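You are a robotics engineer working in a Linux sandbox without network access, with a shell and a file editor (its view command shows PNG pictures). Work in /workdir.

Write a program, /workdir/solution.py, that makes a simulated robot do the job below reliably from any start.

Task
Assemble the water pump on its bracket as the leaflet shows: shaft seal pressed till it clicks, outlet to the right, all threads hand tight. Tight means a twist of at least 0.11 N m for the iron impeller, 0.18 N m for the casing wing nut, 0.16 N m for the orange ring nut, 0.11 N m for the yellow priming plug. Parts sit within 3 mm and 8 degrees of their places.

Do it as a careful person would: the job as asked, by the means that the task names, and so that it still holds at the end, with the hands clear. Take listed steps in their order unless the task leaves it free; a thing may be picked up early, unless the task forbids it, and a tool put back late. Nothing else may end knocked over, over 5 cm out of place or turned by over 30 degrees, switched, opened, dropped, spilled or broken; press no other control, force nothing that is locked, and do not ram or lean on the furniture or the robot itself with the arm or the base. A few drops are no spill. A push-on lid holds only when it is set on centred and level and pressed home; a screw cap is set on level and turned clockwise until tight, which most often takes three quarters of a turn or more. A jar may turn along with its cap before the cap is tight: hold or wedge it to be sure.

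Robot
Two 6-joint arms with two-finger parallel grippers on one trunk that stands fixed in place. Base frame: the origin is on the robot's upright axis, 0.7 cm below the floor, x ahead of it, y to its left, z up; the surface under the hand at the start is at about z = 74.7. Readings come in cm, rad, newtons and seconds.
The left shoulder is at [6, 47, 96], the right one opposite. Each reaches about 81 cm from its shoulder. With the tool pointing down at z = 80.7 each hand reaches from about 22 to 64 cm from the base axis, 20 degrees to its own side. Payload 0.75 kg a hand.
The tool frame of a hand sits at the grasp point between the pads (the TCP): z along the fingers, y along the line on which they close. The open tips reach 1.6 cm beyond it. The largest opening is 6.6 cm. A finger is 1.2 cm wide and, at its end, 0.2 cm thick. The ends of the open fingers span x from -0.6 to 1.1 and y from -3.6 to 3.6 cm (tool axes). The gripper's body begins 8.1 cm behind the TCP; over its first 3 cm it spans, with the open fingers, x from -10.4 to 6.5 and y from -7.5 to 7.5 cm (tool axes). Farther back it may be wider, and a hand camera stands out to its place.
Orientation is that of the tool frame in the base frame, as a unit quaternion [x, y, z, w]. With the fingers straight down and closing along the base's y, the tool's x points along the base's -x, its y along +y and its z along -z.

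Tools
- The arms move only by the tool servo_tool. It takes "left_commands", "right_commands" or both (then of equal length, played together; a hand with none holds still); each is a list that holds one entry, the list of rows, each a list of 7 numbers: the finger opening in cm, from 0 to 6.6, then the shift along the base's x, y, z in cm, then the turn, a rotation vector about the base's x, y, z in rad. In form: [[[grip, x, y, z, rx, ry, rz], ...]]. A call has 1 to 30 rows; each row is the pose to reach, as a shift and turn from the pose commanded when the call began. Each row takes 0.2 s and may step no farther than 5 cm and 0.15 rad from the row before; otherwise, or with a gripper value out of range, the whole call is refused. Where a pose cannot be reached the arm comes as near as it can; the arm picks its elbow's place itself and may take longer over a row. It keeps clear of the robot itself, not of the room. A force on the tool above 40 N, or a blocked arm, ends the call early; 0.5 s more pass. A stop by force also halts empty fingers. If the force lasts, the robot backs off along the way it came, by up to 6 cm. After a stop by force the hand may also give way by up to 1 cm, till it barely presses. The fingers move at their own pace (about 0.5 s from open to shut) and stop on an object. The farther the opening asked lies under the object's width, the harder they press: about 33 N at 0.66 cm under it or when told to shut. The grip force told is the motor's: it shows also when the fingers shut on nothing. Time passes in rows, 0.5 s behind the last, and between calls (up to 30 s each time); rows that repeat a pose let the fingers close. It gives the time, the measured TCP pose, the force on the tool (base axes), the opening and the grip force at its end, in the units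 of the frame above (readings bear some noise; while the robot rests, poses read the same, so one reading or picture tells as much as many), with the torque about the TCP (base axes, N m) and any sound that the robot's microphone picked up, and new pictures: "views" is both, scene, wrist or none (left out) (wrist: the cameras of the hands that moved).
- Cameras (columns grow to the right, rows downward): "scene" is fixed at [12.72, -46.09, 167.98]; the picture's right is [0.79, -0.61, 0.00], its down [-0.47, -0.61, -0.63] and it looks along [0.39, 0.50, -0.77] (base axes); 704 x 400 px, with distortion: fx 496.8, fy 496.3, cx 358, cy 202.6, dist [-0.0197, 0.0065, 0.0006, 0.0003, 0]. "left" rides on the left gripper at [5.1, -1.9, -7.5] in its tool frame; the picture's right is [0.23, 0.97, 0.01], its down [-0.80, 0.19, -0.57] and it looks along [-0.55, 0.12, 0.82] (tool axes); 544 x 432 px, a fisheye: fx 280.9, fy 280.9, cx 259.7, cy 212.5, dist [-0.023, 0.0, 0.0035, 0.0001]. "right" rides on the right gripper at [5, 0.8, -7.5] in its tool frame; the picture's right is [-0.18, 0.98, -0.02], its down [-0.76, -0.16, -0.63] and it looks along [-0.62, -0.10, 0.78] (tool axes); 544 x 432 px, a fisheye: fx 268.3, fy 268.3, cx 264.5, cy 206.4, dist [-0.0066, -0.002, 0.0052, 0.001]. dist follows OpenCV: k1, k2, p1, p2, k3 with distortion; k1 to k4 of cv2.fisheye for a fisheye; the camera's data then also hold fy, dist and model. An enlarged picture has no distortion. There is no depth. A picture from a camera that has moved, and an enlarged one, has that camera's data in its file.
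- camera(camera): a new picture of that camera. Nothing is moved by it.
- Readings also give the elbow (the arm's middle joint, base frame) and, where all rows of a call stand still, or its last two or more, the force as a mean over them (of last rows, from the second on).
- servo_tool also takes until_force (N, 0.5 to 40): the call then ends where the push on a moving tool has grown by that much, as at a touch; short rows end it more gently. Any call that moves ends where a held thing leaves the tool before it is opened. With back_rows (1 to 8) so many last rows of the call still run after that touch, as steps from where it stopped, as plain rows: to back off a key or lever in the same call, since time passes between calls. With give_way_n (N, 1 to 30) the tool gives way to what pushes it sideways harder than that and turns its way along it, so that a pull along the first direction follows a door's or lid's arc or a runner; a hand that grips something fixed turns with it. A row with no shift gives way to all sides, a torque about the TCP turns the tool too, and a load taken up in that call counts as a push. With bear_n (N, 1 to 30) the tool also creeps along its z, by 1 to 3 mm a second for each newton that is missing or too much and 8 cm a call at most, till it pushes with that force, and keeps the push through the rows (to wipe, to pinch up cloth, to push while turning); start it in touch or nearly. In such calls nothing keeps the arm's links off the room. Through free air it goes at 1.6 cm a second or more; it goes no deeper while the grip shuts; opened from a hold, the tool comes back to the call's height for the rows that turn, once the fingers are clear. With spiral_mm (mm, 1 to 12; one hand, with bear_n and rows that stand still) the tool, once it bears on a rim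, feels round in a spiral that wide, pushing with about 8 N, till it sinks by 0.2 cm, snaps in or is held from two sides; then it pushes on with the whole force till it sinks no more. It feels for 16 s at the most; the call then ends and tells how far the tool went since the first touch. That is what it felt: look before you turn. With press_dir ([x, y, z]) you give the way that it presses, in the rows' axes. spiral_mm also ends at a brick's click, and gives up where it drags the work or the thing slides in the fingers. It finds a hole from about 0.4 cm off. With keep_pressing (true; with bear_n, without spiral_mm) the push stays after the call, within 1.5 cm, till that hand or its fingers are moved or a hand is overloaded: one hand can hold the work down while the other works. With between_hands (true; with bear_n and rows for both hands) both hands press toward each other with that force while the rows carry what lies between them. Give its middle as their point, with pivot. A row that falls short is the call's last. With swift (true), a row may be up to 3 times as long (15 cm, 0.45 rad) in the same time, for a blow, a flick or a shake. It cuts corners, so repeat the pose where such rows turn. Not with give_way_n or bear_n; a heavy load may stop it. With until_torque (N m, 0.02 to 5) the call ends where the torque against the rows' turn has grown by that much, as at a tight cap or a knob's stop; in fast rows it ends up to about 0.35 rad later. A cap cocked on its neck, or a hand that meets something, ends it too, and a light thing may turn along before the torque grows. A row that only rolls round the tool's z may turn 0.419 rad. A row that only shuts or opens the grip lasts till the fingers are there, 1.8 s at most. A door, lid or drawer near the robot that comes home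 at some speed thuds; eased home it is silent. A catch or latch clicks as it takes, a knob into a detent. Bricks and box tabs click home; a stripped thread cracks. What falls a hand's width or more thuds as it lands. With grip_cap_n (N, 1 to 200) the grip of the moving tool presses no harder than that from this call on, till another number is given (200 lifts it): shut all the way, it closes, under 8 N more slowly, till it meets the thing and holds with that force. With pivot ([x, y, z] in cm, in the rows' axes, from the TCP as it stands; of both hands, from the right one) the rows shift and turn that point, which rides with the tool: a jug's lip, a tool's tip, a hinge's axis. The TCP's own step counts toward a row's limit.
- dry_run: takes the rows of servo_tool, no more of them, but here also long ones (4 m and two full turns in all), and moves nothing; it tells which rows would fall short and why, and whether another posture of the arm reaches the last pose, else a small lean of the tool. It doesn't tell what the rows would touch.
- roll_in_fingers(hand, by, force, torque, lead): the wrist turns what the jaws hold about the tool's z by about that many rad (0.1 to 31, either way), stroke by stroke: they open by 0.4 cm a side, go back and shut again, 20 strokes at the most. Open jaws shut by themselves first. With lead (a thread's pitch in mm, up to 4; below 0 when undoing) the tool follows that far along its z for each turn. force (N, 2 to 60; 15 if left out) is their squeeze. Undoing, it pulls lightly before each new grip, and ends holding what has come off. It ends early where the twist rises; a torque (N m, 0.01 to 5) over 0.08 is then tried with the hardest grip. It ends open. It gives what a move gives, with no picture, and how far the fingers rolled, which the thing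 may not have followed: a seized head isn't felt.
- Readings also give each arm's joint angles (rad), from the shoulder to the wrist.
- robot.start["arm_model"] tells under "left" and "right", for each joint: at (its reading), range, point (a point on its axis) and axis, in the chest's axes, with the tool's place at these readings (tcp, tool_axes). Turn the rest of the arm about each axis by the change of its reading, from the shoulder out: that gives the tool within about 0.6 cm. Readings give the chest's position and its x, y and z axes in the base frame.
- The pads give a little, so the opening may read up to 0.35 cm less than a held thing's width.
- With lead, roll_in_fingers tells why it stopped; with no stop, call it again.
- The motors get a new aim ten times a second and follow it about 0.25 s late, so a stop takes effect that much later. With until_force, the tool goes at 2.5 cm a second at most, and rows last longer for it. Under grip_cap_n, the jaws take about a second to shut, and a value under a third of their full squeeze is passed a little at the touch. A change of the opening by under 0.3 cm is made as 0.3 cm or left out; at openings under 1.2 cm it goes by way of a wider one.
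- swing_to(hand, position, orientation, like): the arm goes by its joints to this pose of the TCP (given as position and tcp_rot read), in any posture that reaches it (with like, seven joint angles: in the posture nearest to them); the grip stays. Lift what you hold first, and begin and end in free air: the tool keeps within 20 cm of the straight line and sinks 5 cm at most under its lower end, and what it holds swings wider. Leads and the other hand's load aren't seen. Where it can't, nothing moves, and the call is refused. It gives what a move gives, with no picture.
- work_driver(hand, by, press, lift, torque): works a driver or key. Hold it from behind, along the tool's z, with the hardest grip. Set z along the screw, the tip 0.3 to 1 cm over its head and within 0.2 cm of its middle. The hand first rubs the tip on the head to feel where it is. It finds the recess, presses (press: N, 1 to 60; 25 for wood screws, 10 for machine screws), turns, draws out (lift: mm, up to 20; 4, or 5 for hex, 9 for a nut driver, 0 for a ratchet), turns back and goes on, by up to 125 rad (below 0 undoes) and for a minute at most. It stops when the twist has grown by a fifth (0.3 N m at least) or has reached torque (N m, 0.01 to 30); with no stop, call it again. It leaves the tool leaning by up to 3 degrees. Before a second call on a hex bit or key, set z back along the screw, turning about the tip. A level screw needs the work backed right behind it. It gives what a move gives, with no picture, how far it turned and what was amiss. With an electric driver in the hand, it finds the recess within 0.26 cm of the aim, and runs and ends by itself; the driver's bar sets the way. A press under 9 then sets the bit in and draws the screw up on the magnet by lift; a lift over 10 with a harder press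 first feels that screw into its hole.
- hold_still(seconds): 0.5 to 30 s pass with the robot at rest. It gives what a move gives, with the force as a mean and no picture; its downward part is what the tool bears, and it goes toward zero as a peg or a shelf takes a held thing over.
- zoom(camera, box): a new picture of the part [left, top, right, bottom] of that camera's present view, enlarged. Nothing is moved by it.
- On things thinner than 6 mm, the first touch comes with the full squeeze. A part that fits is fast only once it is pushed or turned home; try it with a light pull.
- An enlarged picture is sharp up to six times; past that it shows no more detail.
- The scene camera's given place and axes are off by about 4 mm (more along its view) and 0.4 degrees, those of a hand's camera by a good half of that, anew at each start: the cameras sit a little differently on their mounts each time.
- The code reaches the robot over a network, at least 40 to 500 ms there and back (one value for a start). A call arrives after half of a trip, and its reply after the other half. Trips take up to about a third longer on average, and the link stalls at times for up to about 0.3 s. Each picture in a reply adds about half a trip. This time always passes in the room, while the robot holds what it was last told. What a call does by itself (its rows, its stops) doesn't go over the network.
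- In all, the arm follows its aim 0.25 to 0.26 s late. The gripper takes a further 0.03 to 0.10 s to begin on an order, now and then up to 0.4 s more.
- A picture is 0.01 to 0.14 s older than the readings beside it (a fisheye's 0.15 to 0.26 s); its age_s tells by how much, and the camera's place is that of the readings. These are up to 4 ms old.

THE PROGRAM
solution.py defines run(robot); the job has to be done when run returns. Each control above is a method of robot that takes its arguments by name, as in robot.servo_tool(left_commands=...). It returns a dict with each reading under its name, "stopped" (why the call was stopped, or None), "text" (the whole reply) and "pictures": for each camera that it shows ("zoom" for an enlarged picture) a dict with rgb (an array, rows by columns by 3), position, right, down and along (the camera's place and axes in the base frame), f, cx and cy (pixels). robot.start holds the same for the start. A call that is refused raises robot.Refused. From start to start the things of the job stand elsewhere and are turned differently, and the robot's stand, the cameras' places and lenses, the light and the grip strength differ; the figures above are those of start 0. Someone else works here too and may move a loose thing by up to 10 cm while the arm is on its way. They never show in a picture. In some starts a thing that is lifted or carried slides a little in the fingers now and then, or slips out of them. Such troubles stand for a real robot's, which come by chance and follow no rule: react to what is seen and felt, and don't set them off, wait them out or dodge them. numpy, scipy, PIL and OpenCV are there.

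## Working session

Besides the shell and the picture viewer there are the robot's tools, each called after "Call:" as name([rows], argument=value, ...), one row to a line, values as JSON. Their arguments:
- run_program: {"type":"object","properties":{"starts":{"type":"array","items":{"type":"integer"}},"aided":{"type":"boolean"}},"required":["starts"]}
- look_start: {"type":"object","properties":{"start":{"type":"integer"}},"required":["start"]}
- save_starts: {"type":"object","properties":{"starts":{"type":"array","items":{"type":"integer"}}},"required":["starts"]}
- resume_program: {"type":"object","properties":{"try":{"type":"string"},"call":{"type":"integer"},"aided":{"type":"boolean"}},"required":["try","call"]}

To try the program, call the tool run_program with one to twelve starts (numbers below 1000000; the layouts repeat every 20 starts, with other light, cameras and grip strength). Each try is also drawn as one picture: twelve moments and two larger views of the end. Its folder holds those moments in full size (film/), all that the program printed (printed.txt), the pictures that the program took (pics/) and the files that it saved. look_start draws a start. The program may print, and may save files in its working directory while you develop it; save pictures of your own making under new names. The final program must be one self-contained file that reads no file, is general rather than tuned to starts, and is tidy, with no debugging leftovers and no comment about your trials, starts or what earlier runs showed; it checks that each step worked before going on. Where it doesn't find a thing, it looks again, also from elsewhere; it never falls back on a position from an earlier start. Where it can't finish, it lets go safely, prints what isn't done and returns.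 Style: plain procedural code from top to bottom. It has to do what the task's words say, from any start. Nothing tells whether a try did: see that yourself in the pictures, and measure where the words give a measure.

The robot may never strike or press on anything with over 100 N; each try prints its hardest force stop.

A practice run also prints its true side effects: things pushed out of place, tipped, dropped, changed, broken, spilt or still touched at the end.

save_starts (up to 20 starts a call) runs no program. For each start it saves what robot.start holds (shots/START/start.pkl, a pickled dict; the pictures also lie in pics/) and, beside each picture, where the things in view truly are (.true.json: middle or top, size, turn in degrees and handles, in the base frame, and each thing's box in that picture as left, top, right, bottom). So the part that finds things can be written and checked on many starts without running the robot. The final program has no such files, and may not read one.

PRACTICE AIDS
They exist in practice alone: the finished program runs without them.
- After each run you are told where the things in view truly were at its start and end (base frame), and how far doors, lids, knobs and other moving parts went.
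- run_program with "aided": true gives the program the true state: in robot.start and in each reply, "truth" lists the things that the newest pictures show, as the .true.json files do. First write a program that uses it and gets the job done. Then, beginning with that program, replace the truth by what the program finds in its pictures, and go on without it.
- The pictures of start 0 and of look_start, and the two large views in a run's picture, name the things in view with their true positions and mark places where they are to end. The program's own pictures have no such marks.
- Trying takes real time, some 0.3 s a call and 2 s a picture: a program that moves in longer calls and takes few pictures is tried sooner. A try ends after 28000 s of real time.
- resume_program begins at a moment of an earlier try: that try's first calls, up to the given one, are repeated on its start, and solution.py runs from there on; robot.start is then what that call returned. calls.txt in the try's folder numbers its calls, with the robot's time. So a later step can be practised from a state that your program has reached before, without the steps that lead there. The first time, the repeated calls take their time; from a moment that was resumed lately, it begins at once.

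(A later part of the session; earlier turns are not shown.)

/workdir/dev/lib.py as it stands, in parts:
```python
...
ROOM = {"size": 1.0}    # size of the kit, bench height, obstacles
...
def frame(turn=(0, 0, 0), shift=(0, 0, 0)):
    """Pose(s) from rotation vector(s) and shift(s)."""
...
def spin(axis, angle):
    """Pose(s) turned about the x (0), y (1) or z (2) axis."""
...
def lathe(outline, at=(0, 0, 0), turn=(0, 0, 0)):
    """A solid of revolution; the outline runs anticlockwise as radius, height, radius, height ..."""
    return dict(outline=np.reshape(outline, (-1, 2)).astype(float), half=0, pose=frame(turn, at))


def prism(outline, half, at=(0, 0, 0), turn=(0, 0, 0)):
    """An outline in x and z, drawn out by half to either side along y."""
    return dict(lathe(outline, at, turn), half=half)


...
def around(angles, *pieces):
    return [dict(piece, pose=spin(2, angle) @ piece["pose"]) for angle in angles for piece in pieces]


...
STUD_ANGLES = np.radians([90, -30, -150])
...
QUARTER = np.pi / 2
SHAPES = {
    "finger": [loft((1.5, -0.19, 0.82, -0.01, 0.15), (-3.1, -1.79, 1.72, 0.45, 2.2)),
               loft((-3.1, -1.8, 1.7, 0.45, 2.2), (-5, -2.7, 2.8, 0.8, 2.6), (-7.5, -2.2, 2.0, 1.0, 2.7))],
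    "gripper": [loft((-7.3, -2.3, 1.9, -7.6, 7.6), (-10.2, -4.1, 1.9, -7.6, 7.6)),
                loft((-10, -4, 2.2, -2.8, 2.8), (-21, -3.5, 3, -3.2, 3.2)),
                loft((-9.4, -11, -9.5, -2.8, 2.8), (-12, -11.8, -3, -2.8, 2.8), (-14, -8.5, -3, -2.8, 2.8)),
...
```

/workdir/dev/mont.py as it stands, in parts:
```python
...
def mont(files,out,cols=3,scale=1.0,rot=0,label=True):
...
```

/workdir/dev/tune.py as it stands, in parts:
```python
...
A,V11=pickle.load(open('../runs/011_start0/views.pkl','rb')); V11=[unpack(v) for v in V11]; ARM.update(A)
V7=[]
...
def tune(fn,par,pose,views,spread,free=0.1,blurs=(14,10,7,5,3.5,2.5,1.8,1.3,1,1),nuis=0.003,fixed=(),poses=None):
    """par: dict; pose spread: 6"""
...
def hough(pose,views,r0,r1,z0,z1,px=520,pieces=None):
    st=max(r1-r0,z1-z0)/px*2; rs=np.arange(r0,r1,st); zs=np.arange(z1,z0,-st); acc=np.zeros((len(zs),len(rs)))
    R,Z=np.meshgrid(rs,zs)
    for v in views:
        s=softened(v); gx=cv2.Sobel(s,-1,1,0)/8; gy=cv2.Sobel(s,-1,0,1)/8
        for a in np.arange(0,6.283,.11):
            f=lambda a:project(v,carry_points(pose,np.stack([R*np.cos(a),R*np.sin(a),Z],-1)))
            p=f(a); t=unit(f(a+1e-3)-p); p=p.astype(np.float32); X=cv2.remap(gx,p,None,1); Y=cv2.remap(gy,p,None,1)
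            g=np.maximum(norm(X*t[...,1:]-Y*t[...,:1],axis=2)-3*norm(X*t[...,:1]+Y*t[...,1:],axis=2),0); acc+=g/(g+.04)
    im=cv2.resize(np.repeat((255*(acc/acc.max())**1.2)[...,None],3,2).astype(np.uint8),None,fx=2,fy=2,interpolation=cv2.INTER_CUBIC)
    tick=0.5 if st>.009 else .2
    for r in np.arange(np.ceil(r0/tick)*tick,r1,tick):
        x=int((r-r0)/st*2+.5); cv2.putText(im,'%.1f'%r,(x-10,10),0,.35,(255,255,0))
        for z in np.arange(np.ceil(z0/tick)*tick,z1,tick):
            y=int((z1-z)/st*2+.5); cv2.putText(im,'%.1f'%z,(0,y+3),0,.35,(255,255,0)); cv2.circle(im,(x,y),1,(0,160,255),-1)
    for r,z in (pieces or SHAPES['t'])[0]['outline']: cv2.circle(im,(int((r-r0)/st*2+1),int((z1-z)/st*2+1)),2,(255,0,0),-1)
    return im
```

View /workdir/dev/m.png

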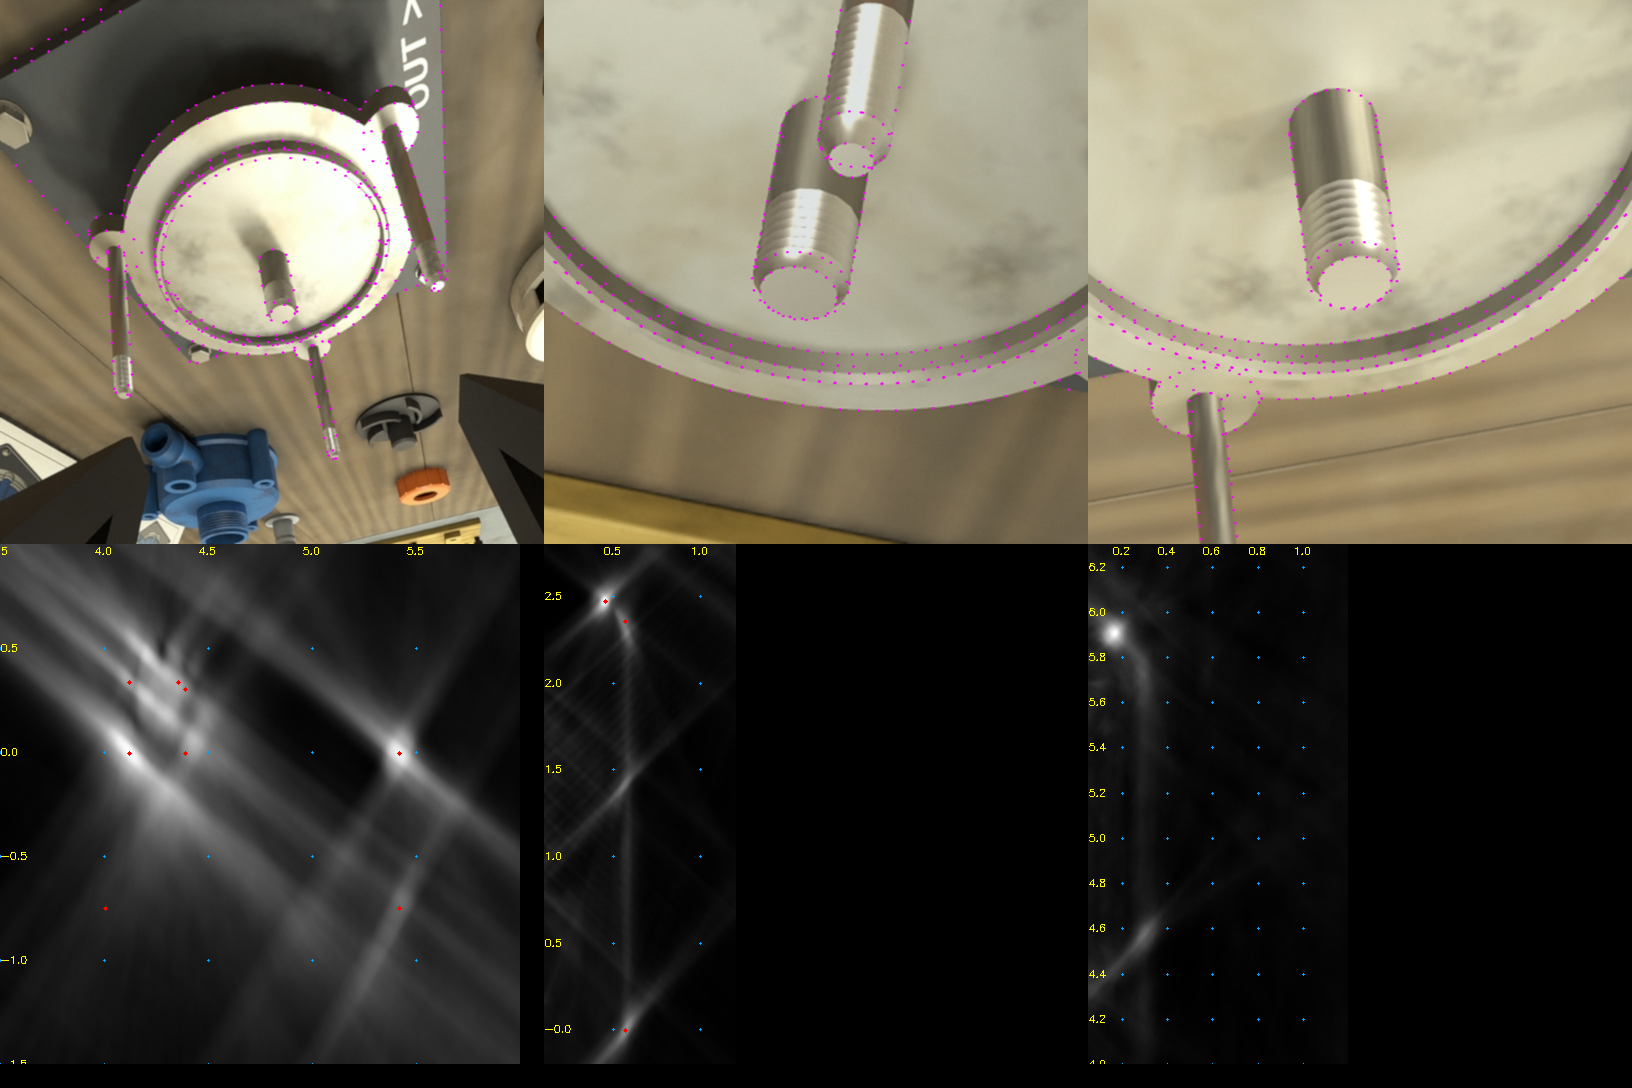

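```bash
cd /workdir/dev; cat > t_p1.py <<'EOF'
from tune import *
ROOM['size']=.982
def ring(ri,ro,_h,_c,_d): return [lathe([ri+_d,0,ro-_c,0,ro,_c,ro,_h-_c,ro-_c,_h,ri+_d,_h,ri,_h-_d,ri,_d])]
def seal(ri,ro,h,_a,_b): return [lathe([ri,0,ro,0,ro,_a,ro-.1,_a,ro-.1,h-_b,ro,h-_b,ro,h,ri,h])]
def imp(R,_t,r,h,_c): return [lathe([0,0,R,0,R,_t,r,_t,r,h-_c,r-_c,h,0,h])]
def dif(R,h,_c,r,H,ri,_d): return [lathe([3.6,0,R,0,R,h-_c,R-_c,h,r,h,r,H-_d,r-_d,H,ri,H,ri,h-.3,3.6,h-.3])]
def valve(R,a,_t,r,h,_c,s): return [lathe([0,0,s-.15,0,s,.15,s,a,R,a,R,a+_t,r,a+_t,r,h-_c,r-_c,h,0,h])]
def tail(R,_t,r,h,ri,_rt,_rb,_hb): return [lathe([ri,0,R,0,R,_t,r,_t,r,h-.9,_rb,h-_hb,_rt,h,ri,h])]
def rnut(R,h,_c,ri,_t): return [lathe([2.05,0,R,0,R,h-_c,R-_c,h,ri,h,ri,h-_t,2.05,h-_t])]
jobs=dict(shim=(ring,dict(ri=.66,ro=1.1,_h=.2,_c=.04,_d=.03),(49.9,-13.3,76.4),[V7[33],V7[35],V7[39]]),
washer=(ring,dict(ri=.66,ro=1.1,_h=.25,_c=.05,_d=.05),(46.4,-20.4,75.65),[V7[29],V7[31]]),
red=(ring,dict(ri=1.5,ro=2.1,_h=.5,_c=.1,_d=.1),(24.3,22.1,74.7),[V7[5],V11[28]]),
seal=(seal,dict(ri=.65,ro=1.25,h=1.15,_a=.3,_b=.3),(61.8,-25.5,75.65),[V7[45],V7[47],V7[43]]),
imp=(imp,dict(R=3.3,_t=.3,r=.9,h=2.6,_c=.12),(42.5,22.3,74.67),[V7[9],V7[11],V11[29]]),
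dif=(dif,dict(R=4.1,h=3.3,_c=.2,r=1.4,H=5,ri=1.05,_d=.08),(32.5,10.5,74.67),[V7[1],V11[27],V7[3]]),
valve=(valve,dict(R=1.98,a=.8,_t=.3,r=.8,h=2.25,_c=.12,s=1.4),(66.8,-36,74.67),[V7[49],V7[51],V11[54]]),
tail=(tail,dict(R=1.98,_t=.35,r=1.1,h=4.4,ri=.8,_rt=1.0,_rb=1.15,_hb=.5),(55.2,40.3,74.67),[V7[17],V7[19]]),
rnut=(rnut,dict(R=2.5,h=2.15,_c=.15,ri=1.25,_t=.4),(39.5,36.5,74.67),[V7[13],V7[15]]))
out=[]
for k in sys.argv[1:]:
    fn,par,at,vs=jobs[k]; print(k)
    so=sys.stdout; sys.stdout=open('/dev/null','w'); ims,P=tune(fn,par,frame(shift=at),vs,[.002]*2+[1e-6]+[.5]*2+[.2],1e-4,(30,20,14,10,7,5,3)); sys.stdout=so
    ims,P=tune(fn,par,P,tune.views,[.005]*2+[1e-6]+[1]*3,.05,(7,5,3,3,2.5,1.8,1.8,1.3,1,1))
    o=SHAPES['t'][0]['outline']; out+=[ims[1],hough(P,tune.views,max(.3,o[:,0].min()-.3),o[:,0].max()+.3,-.3,o[:,1].max()+.3)]
mont(out,'m.png',4,.85)
EOF
time python3 t_p1.py shim washer red seal imp dif
```

```text
shim
ri=0.613, ro=1.115, _h=0.200, _c=0.043, _d=0.041 | at [ 50.78 -12.97  76.64] yaw -0.0 tilt 0.3 sup 0.67 nuis 0.0014
washer
ri=0.680, ro=1.095, _h=0.263, _c=0.037, _d=0.048 | at [ 47.03 -20.08  76.01] yaw -0.0 tilt 0.4 sup 0.69 nuis 0.0027
red
ri=1.518, ro=2.115, _h=0.652, _c=-0.001, _d=0.096 | at [24.97 22.63 75.54] yaw 0.0 tilt 0.1 sup 0.71 nuis 0.0032
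seal
ri=0.617, ro=1.219, h=1.181, _a=0.338, _b=0.289 | at [ 62.78 -25.07  75.72] yaw 0.0 tilt 0.5 sup 0.60 nuis 0.0028
imp
R=3.348, _t=0.292, r=0.958, h=2.548, _c=0.147 | at [43.07 22.68 75.12] yaw -0.0 tilt 0.3 sup 0.62 nuis 0.0033
dif
R=4.143, h=3.201, _c=0.195, r=1.540, H=4.934, ri=1.185, _d=0.095 | at [33.25 10.82 74.98] yaw -0.0 tilt 0.2 sup 0.62 nuis 0.0066
real	0m19.603s
user	0m19.166s
sys	0m0.371s
```

View /workdir/dev/m.png

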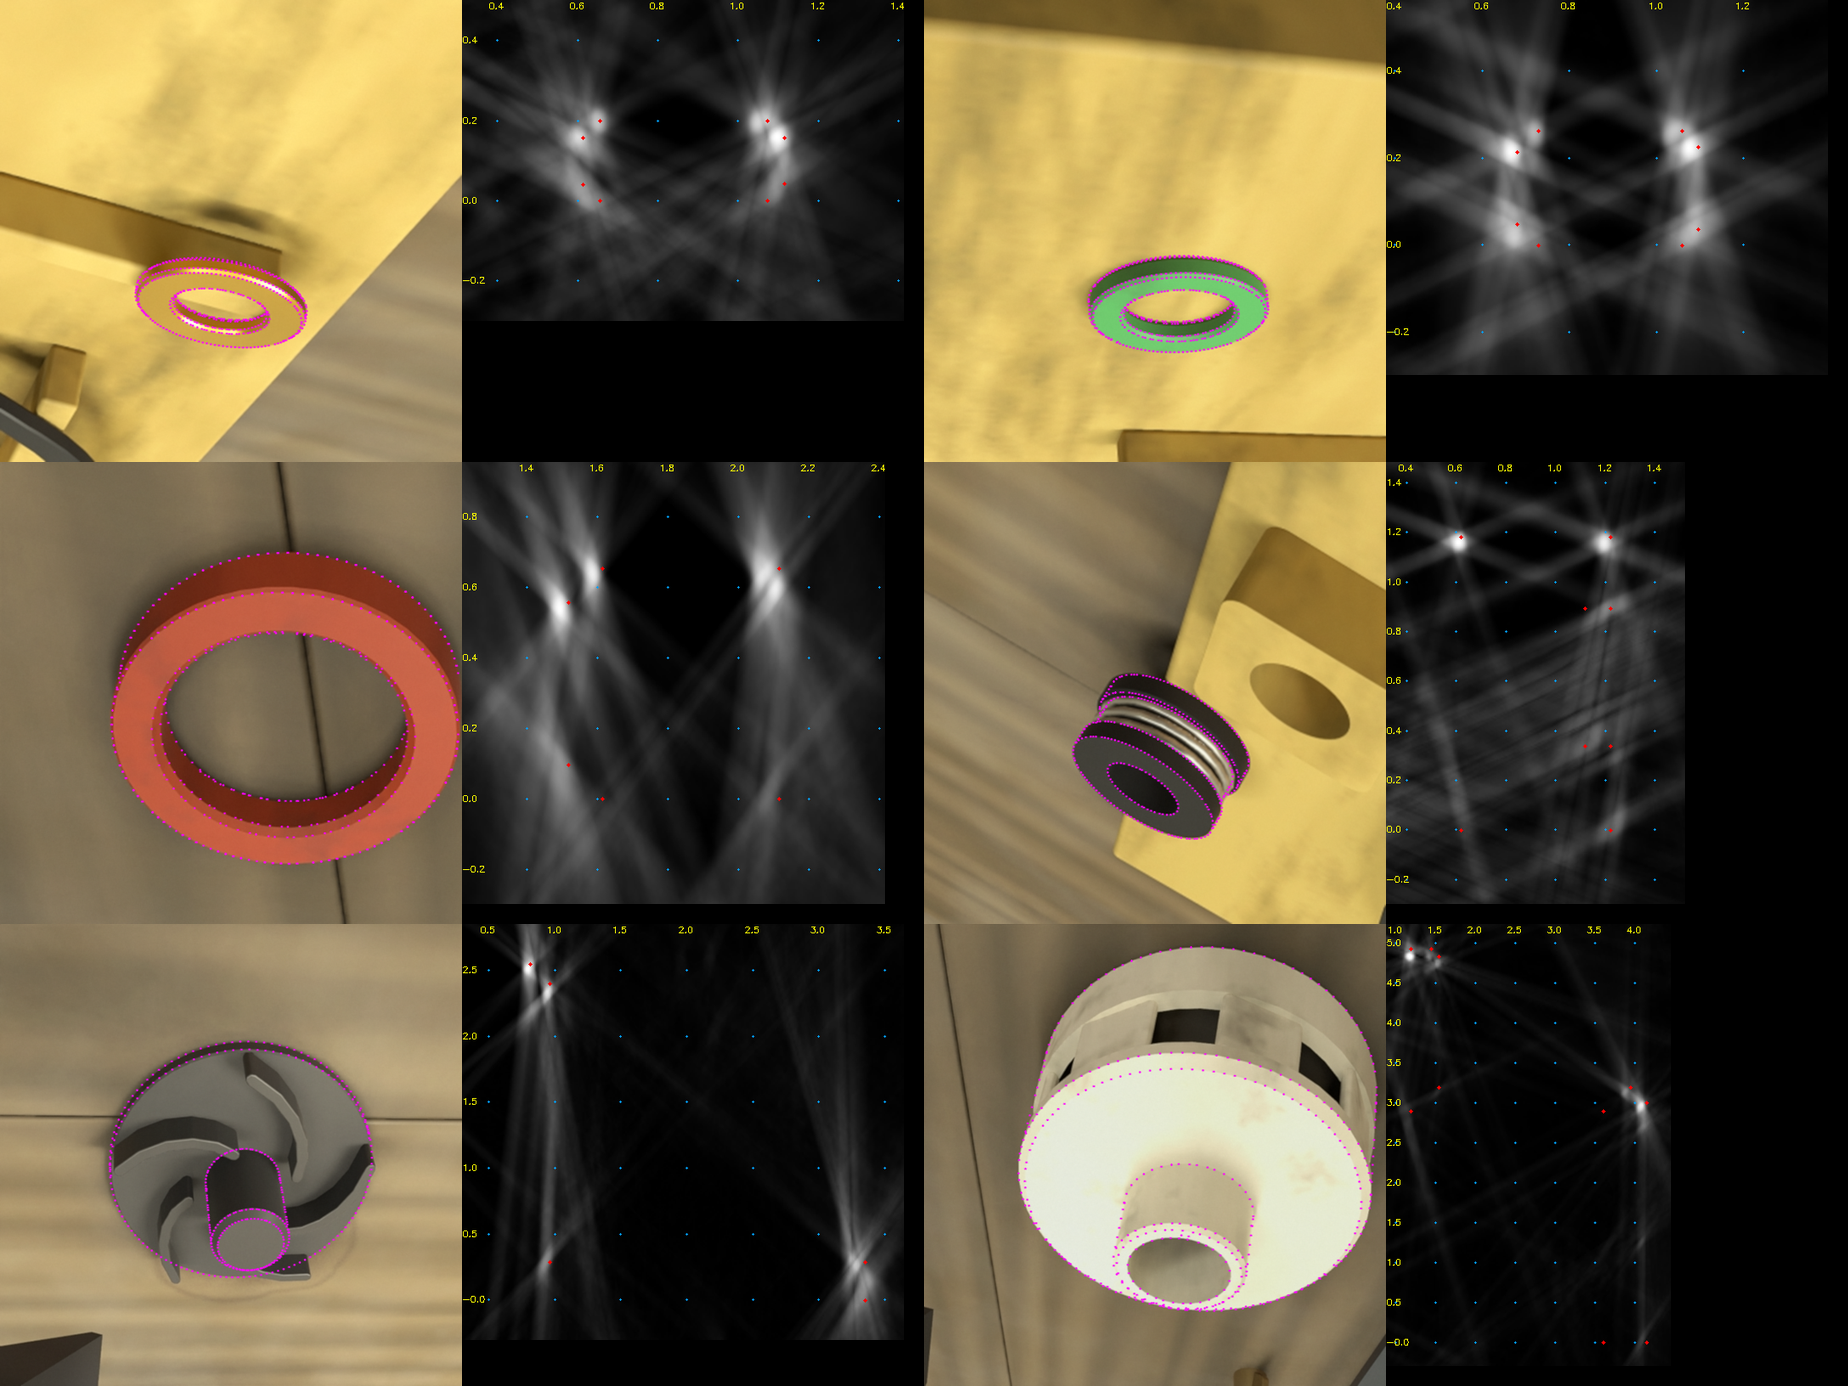

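```bash
cd /workdir/dev; sed -i "s/for r,z in (pieces or SHAPES\['t'\])\[0\]\['outline'\]:/for r,z in (pieces or SHAPES['t'])[0]['outline']*ROOM['size']:/" tune.py; python3 t_p1.py valve tail rnut; cp m.png m2.png; cat > t_p2.py <<'EOF'
from tune import *
ROOM['size']=.982
def casing(Rf,_tf,R,h,_c,rn,H,ri,_cn,C,_re,_rh,e0,e1,ro,zo,L,rb,yb,zb,rbi):
    return [lathe([4.55,0,Rf,0,Rf,_tf,R,_tf,R,h-_c,R-_c,h,rn,h,rn,H-_cn,rn-_cn,H,ri,H,ri,h-.4,4.55,h-.4]),
     *around(STUD_ANGLES,lathe([_rh,e0,_re,e0,_re,e1,_rh,e1],(C,0,0))),
     lathe([.8,4.6,ro,4.6,ro,L,.8,L],(0,0,zo),(QUARTER,0,0)), lathe([rbi,zo+.8,rb,zo+.5,rb,zb,rbi,zb],(0,-yb,0))]
def nut(r0,r1,h,_rh,a,az,b,bz,c,cz,d,e,H,_t):
    return [lathe([_rh,0,r0,0,r1,h,_rh,h]),*around([0,np.pi],prism([.45,az,a,az,b,bz,c,cz,d,H,e,H,.45,h],_t))]
def plug(rt,L,R,_t,W,H,_b,_c):
    return [lathe([0,0,rt-_c,0,rt,_c,rt,L,R,L,R,L+_t,0,L+_t]),prism([-W,L+_t,W,L+_t,W,H,-W,H],_b)]
jobs=dict(casing=(casing,dict(Rf=5.2,_tf=.4,R=4.9,h=4.6,_c=.3,rn=1.95,H=6.7,ri=1.5,_cn=.1,C=5.8,_re=.75,_rh=.38,e0=.3,e1=4.6,ro=1.2,zo=2.2,L=8.9,rb=1.05,yb=6.7,zb=4.3,rbi=.65),frame((0,0,.157),(58.3,23.9,74.9)),[V11[24],V11[25],V11[26],V7[21],V7[23]]),
nut=(nut,dict(r0=.66,r1=.52,h=.9,_rh=.3,a=.65,az=.15,b=1.35,bz=.8,c=1.42,cz=1.25,d=1.2,e=.8,H=1.5,_t=.13),frame((0,0,np.radians(139)),(38.1,-14.8,74.9)),[V11[51],V11[52],V11[53]]))
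out=[]
for k in sys.argv[1:]:
    fn,par,P,vs=jobs[k]; print(k)
    so=sys.stdout; sys.stdout=open('/dev/null','w'); ims,P=tune(fn,par,P,vs,[.002]*2+[.2]+[.5]*2+[.2],1e-4,(30,20,14,10,7,5,3)); sys.stdout=so
    ims,P=tune(fn,par,P,tune.views,[.005]*2+[.2]+[1]*3,.1,(7,5,5,3,3,2.5,1.8,1.8,1.3,1,1)); out+=ims[:3]
mont(out,'m.png',3,1,180)
EOF
python3 t_p2.py casing nut
```

```text
valve
R=1.975, a=0.804, _t=0.295, r=0.790, h=2.355, _c=0.147, s=1.429 | at [ 67.77 -35.64  74.84] yaw 0.0 tilt 0.2 sup 0.70 nuis 0.0024
tail
R=1.957, _t=0.354, r=1.186, h=4.353, ri=0.848, _rt=1.049, _rb=1.137, _hb=0.507 | at [55.6  40.61 75.19] yaw -0.0 tilt 0.1 sup 0.68 nuis 0.0046
rnut
R=2.566, h=1.990, _c=0.189, ri=1.263, _t=0.376 | at [40.03 36.74 75.4 ] yaw 0.0 tilt 0.4 sup 0.70 nuis 0.0058
casing
Rf=4.926, _tf=0.450, R=4.929, h=4.504, _c=0.409, rn=1.945, H=7.147, ri=1.585, _cn=0.015, C=5.787, _re=0.767, _rh=0.332, e0=0.415, e1=4.675, ro=1.245, zo=2.196, L=8.930, rb=0.896, yb=6.610, zb=4.591, rbi=0.895 | at [58.2  23.95 74.55] yaw 9.5 tilt 0.0 sup 0.55 nuis 0.0045
nut
r0=0.669, r1=0.562, h=0.864, _rh=0.315, a=0.671, az=0.163, b=1.424, bz=0.780, c=1.435, cz=1.279, d=1.325, e=0.711, H=1.504, _t=0.124 | at [ 38.19 -14.91  75.04] yaw 138.8 tilt 0.3 sup 0.61 nuis 0.0042
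```

View /workdir/dev/m2.png

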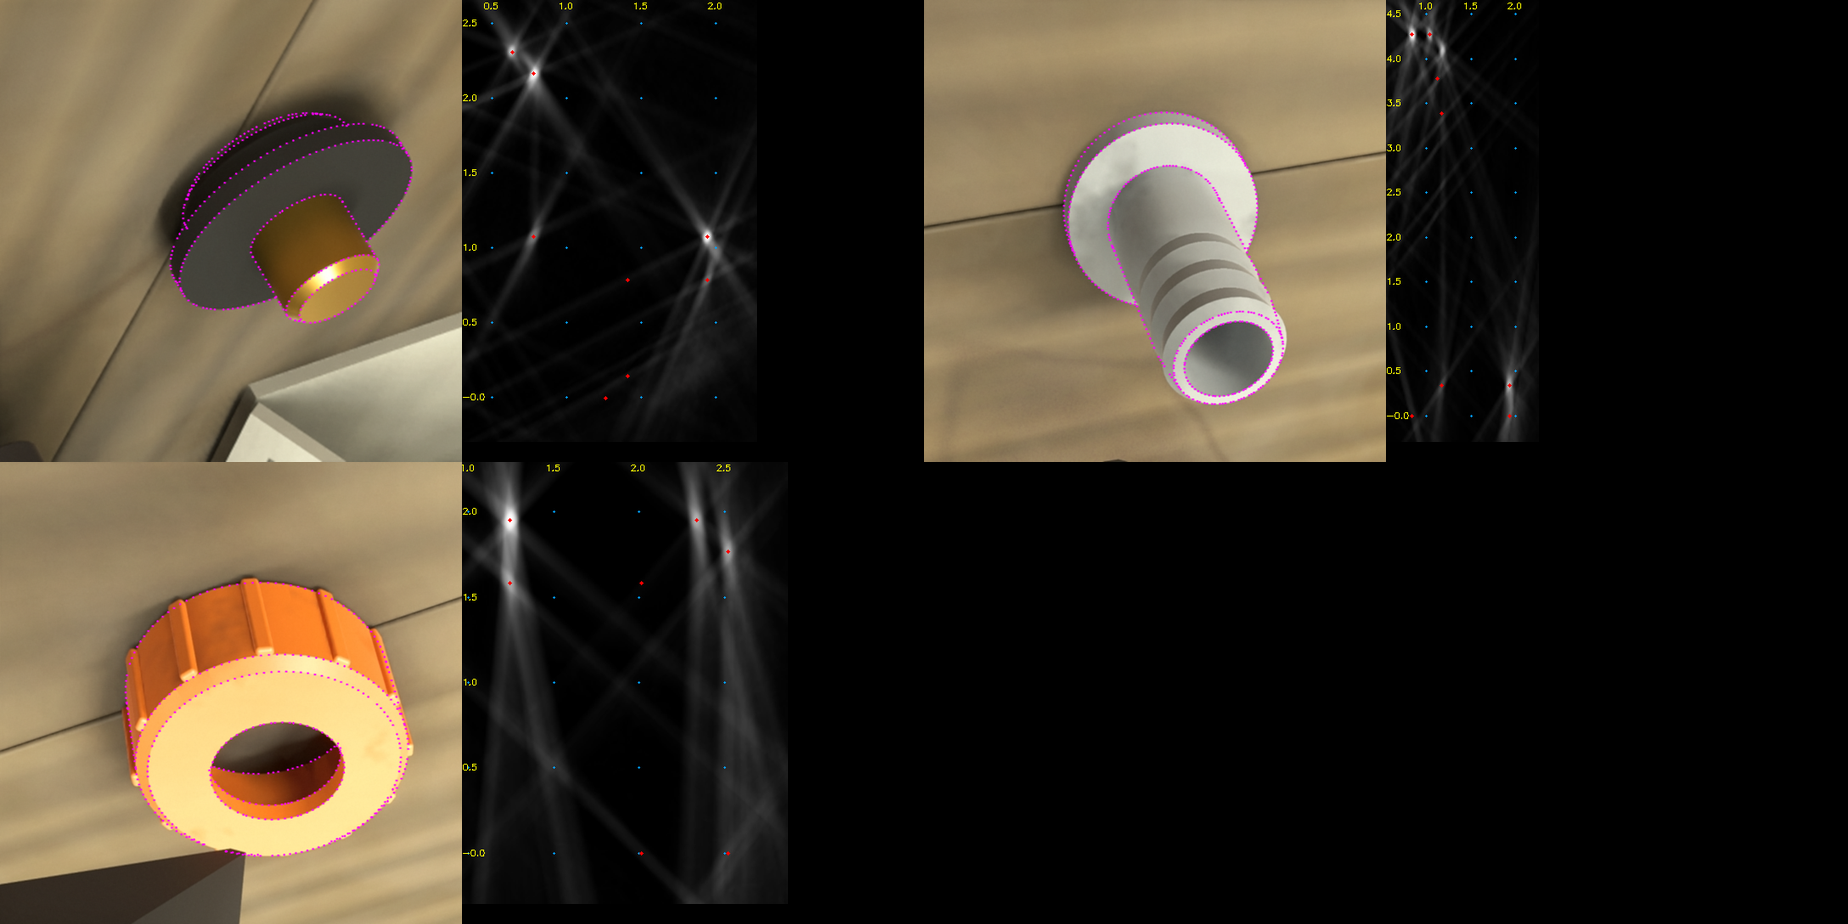

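View /workdir/dev/m.png

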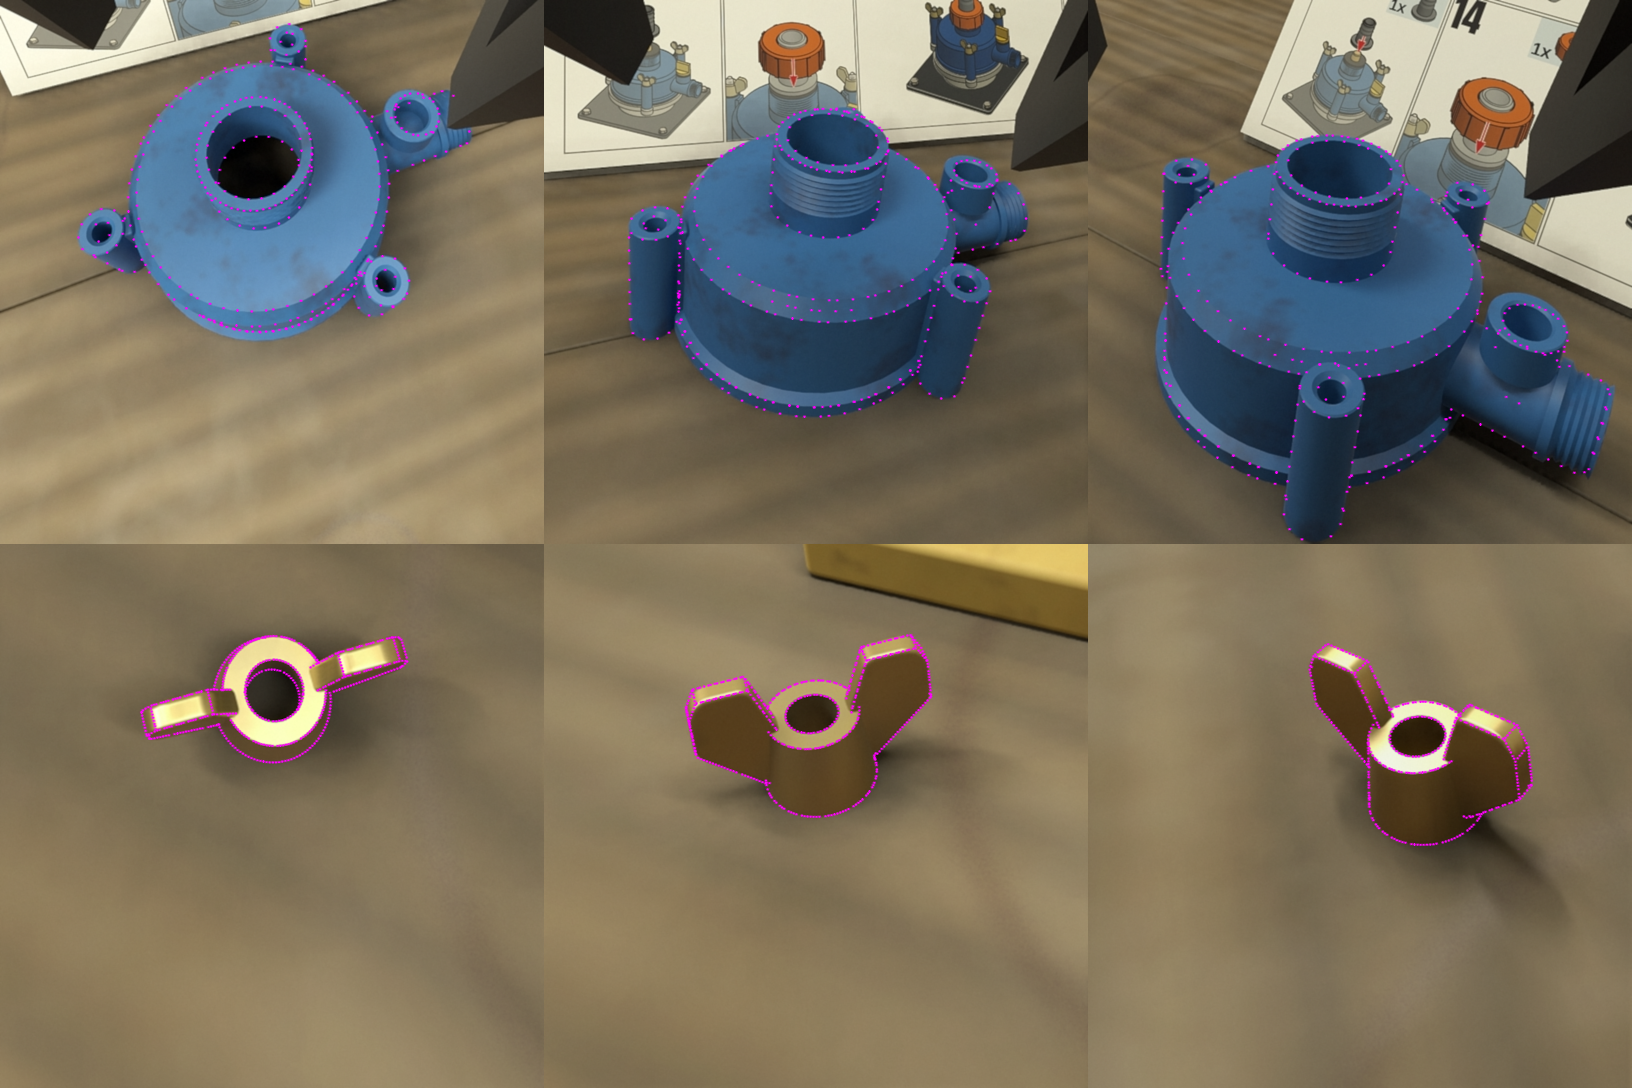

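```bash
cd /workdir/dev; cat > t_p3.py <<'EOF'
from tune import *
ROOM['size']=.982
def casing(R,_f,_tf,h,_c,_cz,hd,rn,H,_w,_cn,C,_re,_rh,e0,e1,ro,zo,L,_rb,yb,zb,_rbi):
    return [lathe([4.55,0,R+_f,0,R+_f,_tf,R,_tf+_f,R,h-_cz,R-_c,h,rn,hd,rn,H-_cn,rn-_cn,H,rn-_w,H,rn-_w,h-.2,4.55,h-.5]),
     *around(STUD_ANGLES,lathe([_rh,e0,_re,e0,_re,e1,_rh+.15,e1,_rh,e1-.15],(C,0,0))),
     lathe([.8,4.6,ro,4.6,ro,L,.8,L],(0,0,zo),(QUARTER,0,0)), lathe([_rbi,zo+.8,_rb,zo+.5,_rb,zb,_rbi,zb],(0,-yb,0))]
def plug(rt,L,R,_t,W,H,_b,_c):
    return [lathe([0,0,rt-_c,0,rt,_c,rt,L,R,L,R,L+_t,0,L+_t]),prism([-W,L+_t,W,L+_t,W,H,-W,H],_b)]
par=dict(R=4.92,_f=.25,_tf=.4,h=4.2,_c=.4,_cz=.4,hd=4.6,rn=2.0,H=6.75,_w=.42,_cn=.1,C=5.79,_re=.76,_rh=.34,e0=.02,e1=4.28,ro=1.25,zo=1.8,L=8.93,_rb=1.08,yb=6.6,zb=4.15,_rbi=.68)
P=frame((0,0,.166),(58.2,23.95,74.95)); vs=[V11[24],V11[25],V11[26],V7[21],V7[23]]
ims,P=tune(casing,par,P,vs,[.002]*2+[.2]+[.5]*2+[.2],1e-4,(10,7,5,3))
ims,P=tune(casing,par,P,tune.views,[.005]*2+[.2]+[1]*3,.1,(3,3,2.5,1.8,1.8,1.3,1,1)); out=ims[1:3]+[hough(P,tune.views,1,5.6,-.4,7.1)]
par=dict(rt=.62,L=1.2,R=1.12,_t=.35,W=1.1,H=2.85,_b=.28,_c=.1)
for a in (-130-90,-130+90,-130,50):
  P=frame(shift=(74.8,-21.1,75.9))@spin(2,np.radians(a))@spin(1,QUARTER)@frame(shift=(0,0,-1.4))
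  if a==-130 or 0:
    ims,P=tune(plug,par,P,[V7[53],V7[39]],[.3]*3+[.3]*2+[.1],1e-4,(20,14,10,7,5,3))
    ims,P=tune(plug,par,P,tune.views,[.2]*3+[.2]*3,.05,(5,3,3,2.5,1.8,1.8,1.3,1,1),fixed=('H',)); out+=ims[:1]
out.append('../runs/003_start0/pics/006_zoom.png'); out.append('../runs/003_start0/pics/009_zoom.png')
mont(out,'m.png',3,1)
EOF
python3 t_p3.py
```

```text
R=4.920, _f=0.250, _tf=0.400, h=4.200, _c=0.400, _cz=0.400, hd=4.600, rn=2.000, H=6.750, _w=0.420, _cn=0.100, C=5.790, _re=0.760, _rh=0.340, e0=0.020, e1=4.280, ro=1.250, zo=1.800, L=8.930, _rb=1.080, yb=6.600, zb=4.150, _rbi=0.680 | at [58.26 23.94 74.94] yaw 9.6 tilt 0.1 sup 0.08 nuis 0.0041
R=4.924, _f=0.275, _tf=0.431, h=4.131, _c=0.391, _cz=0.488, hd=4.875, rn=1.933, H=6.726, _w=0.357, _cn=0.005, C=5.787, _re=0.765, _rh=0.329, e0=0.004, e1=4.308, ro=1.240, zo=1.785, L=9.042, _rb=1.107, yb=6.355, zb=4.271, _rbi=0.686 | at [58.21 23.92 74.97] yaw 9.4 tilt 0.1 sup 0.65 nuis 0.0024
rt=0.620, L=1.200, R=1.120, _t=0.350, W=1.100, H=2.850, _b=0.280, _c=0.100 | at [ 75.71 -20.24  75.84] yaw 156.9 tilt 81.8 sup 0.05 nuis 0.0015
rt=0.565, L=1.174, R=1.116, _t=0.404, W=1.102, H=2.850, _b=0.197, _c=0.136 | at [ 75.71 -20.21  76.06] yaw 138.9 tilt 90.3 sup 0.35 nuis 0.002
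```

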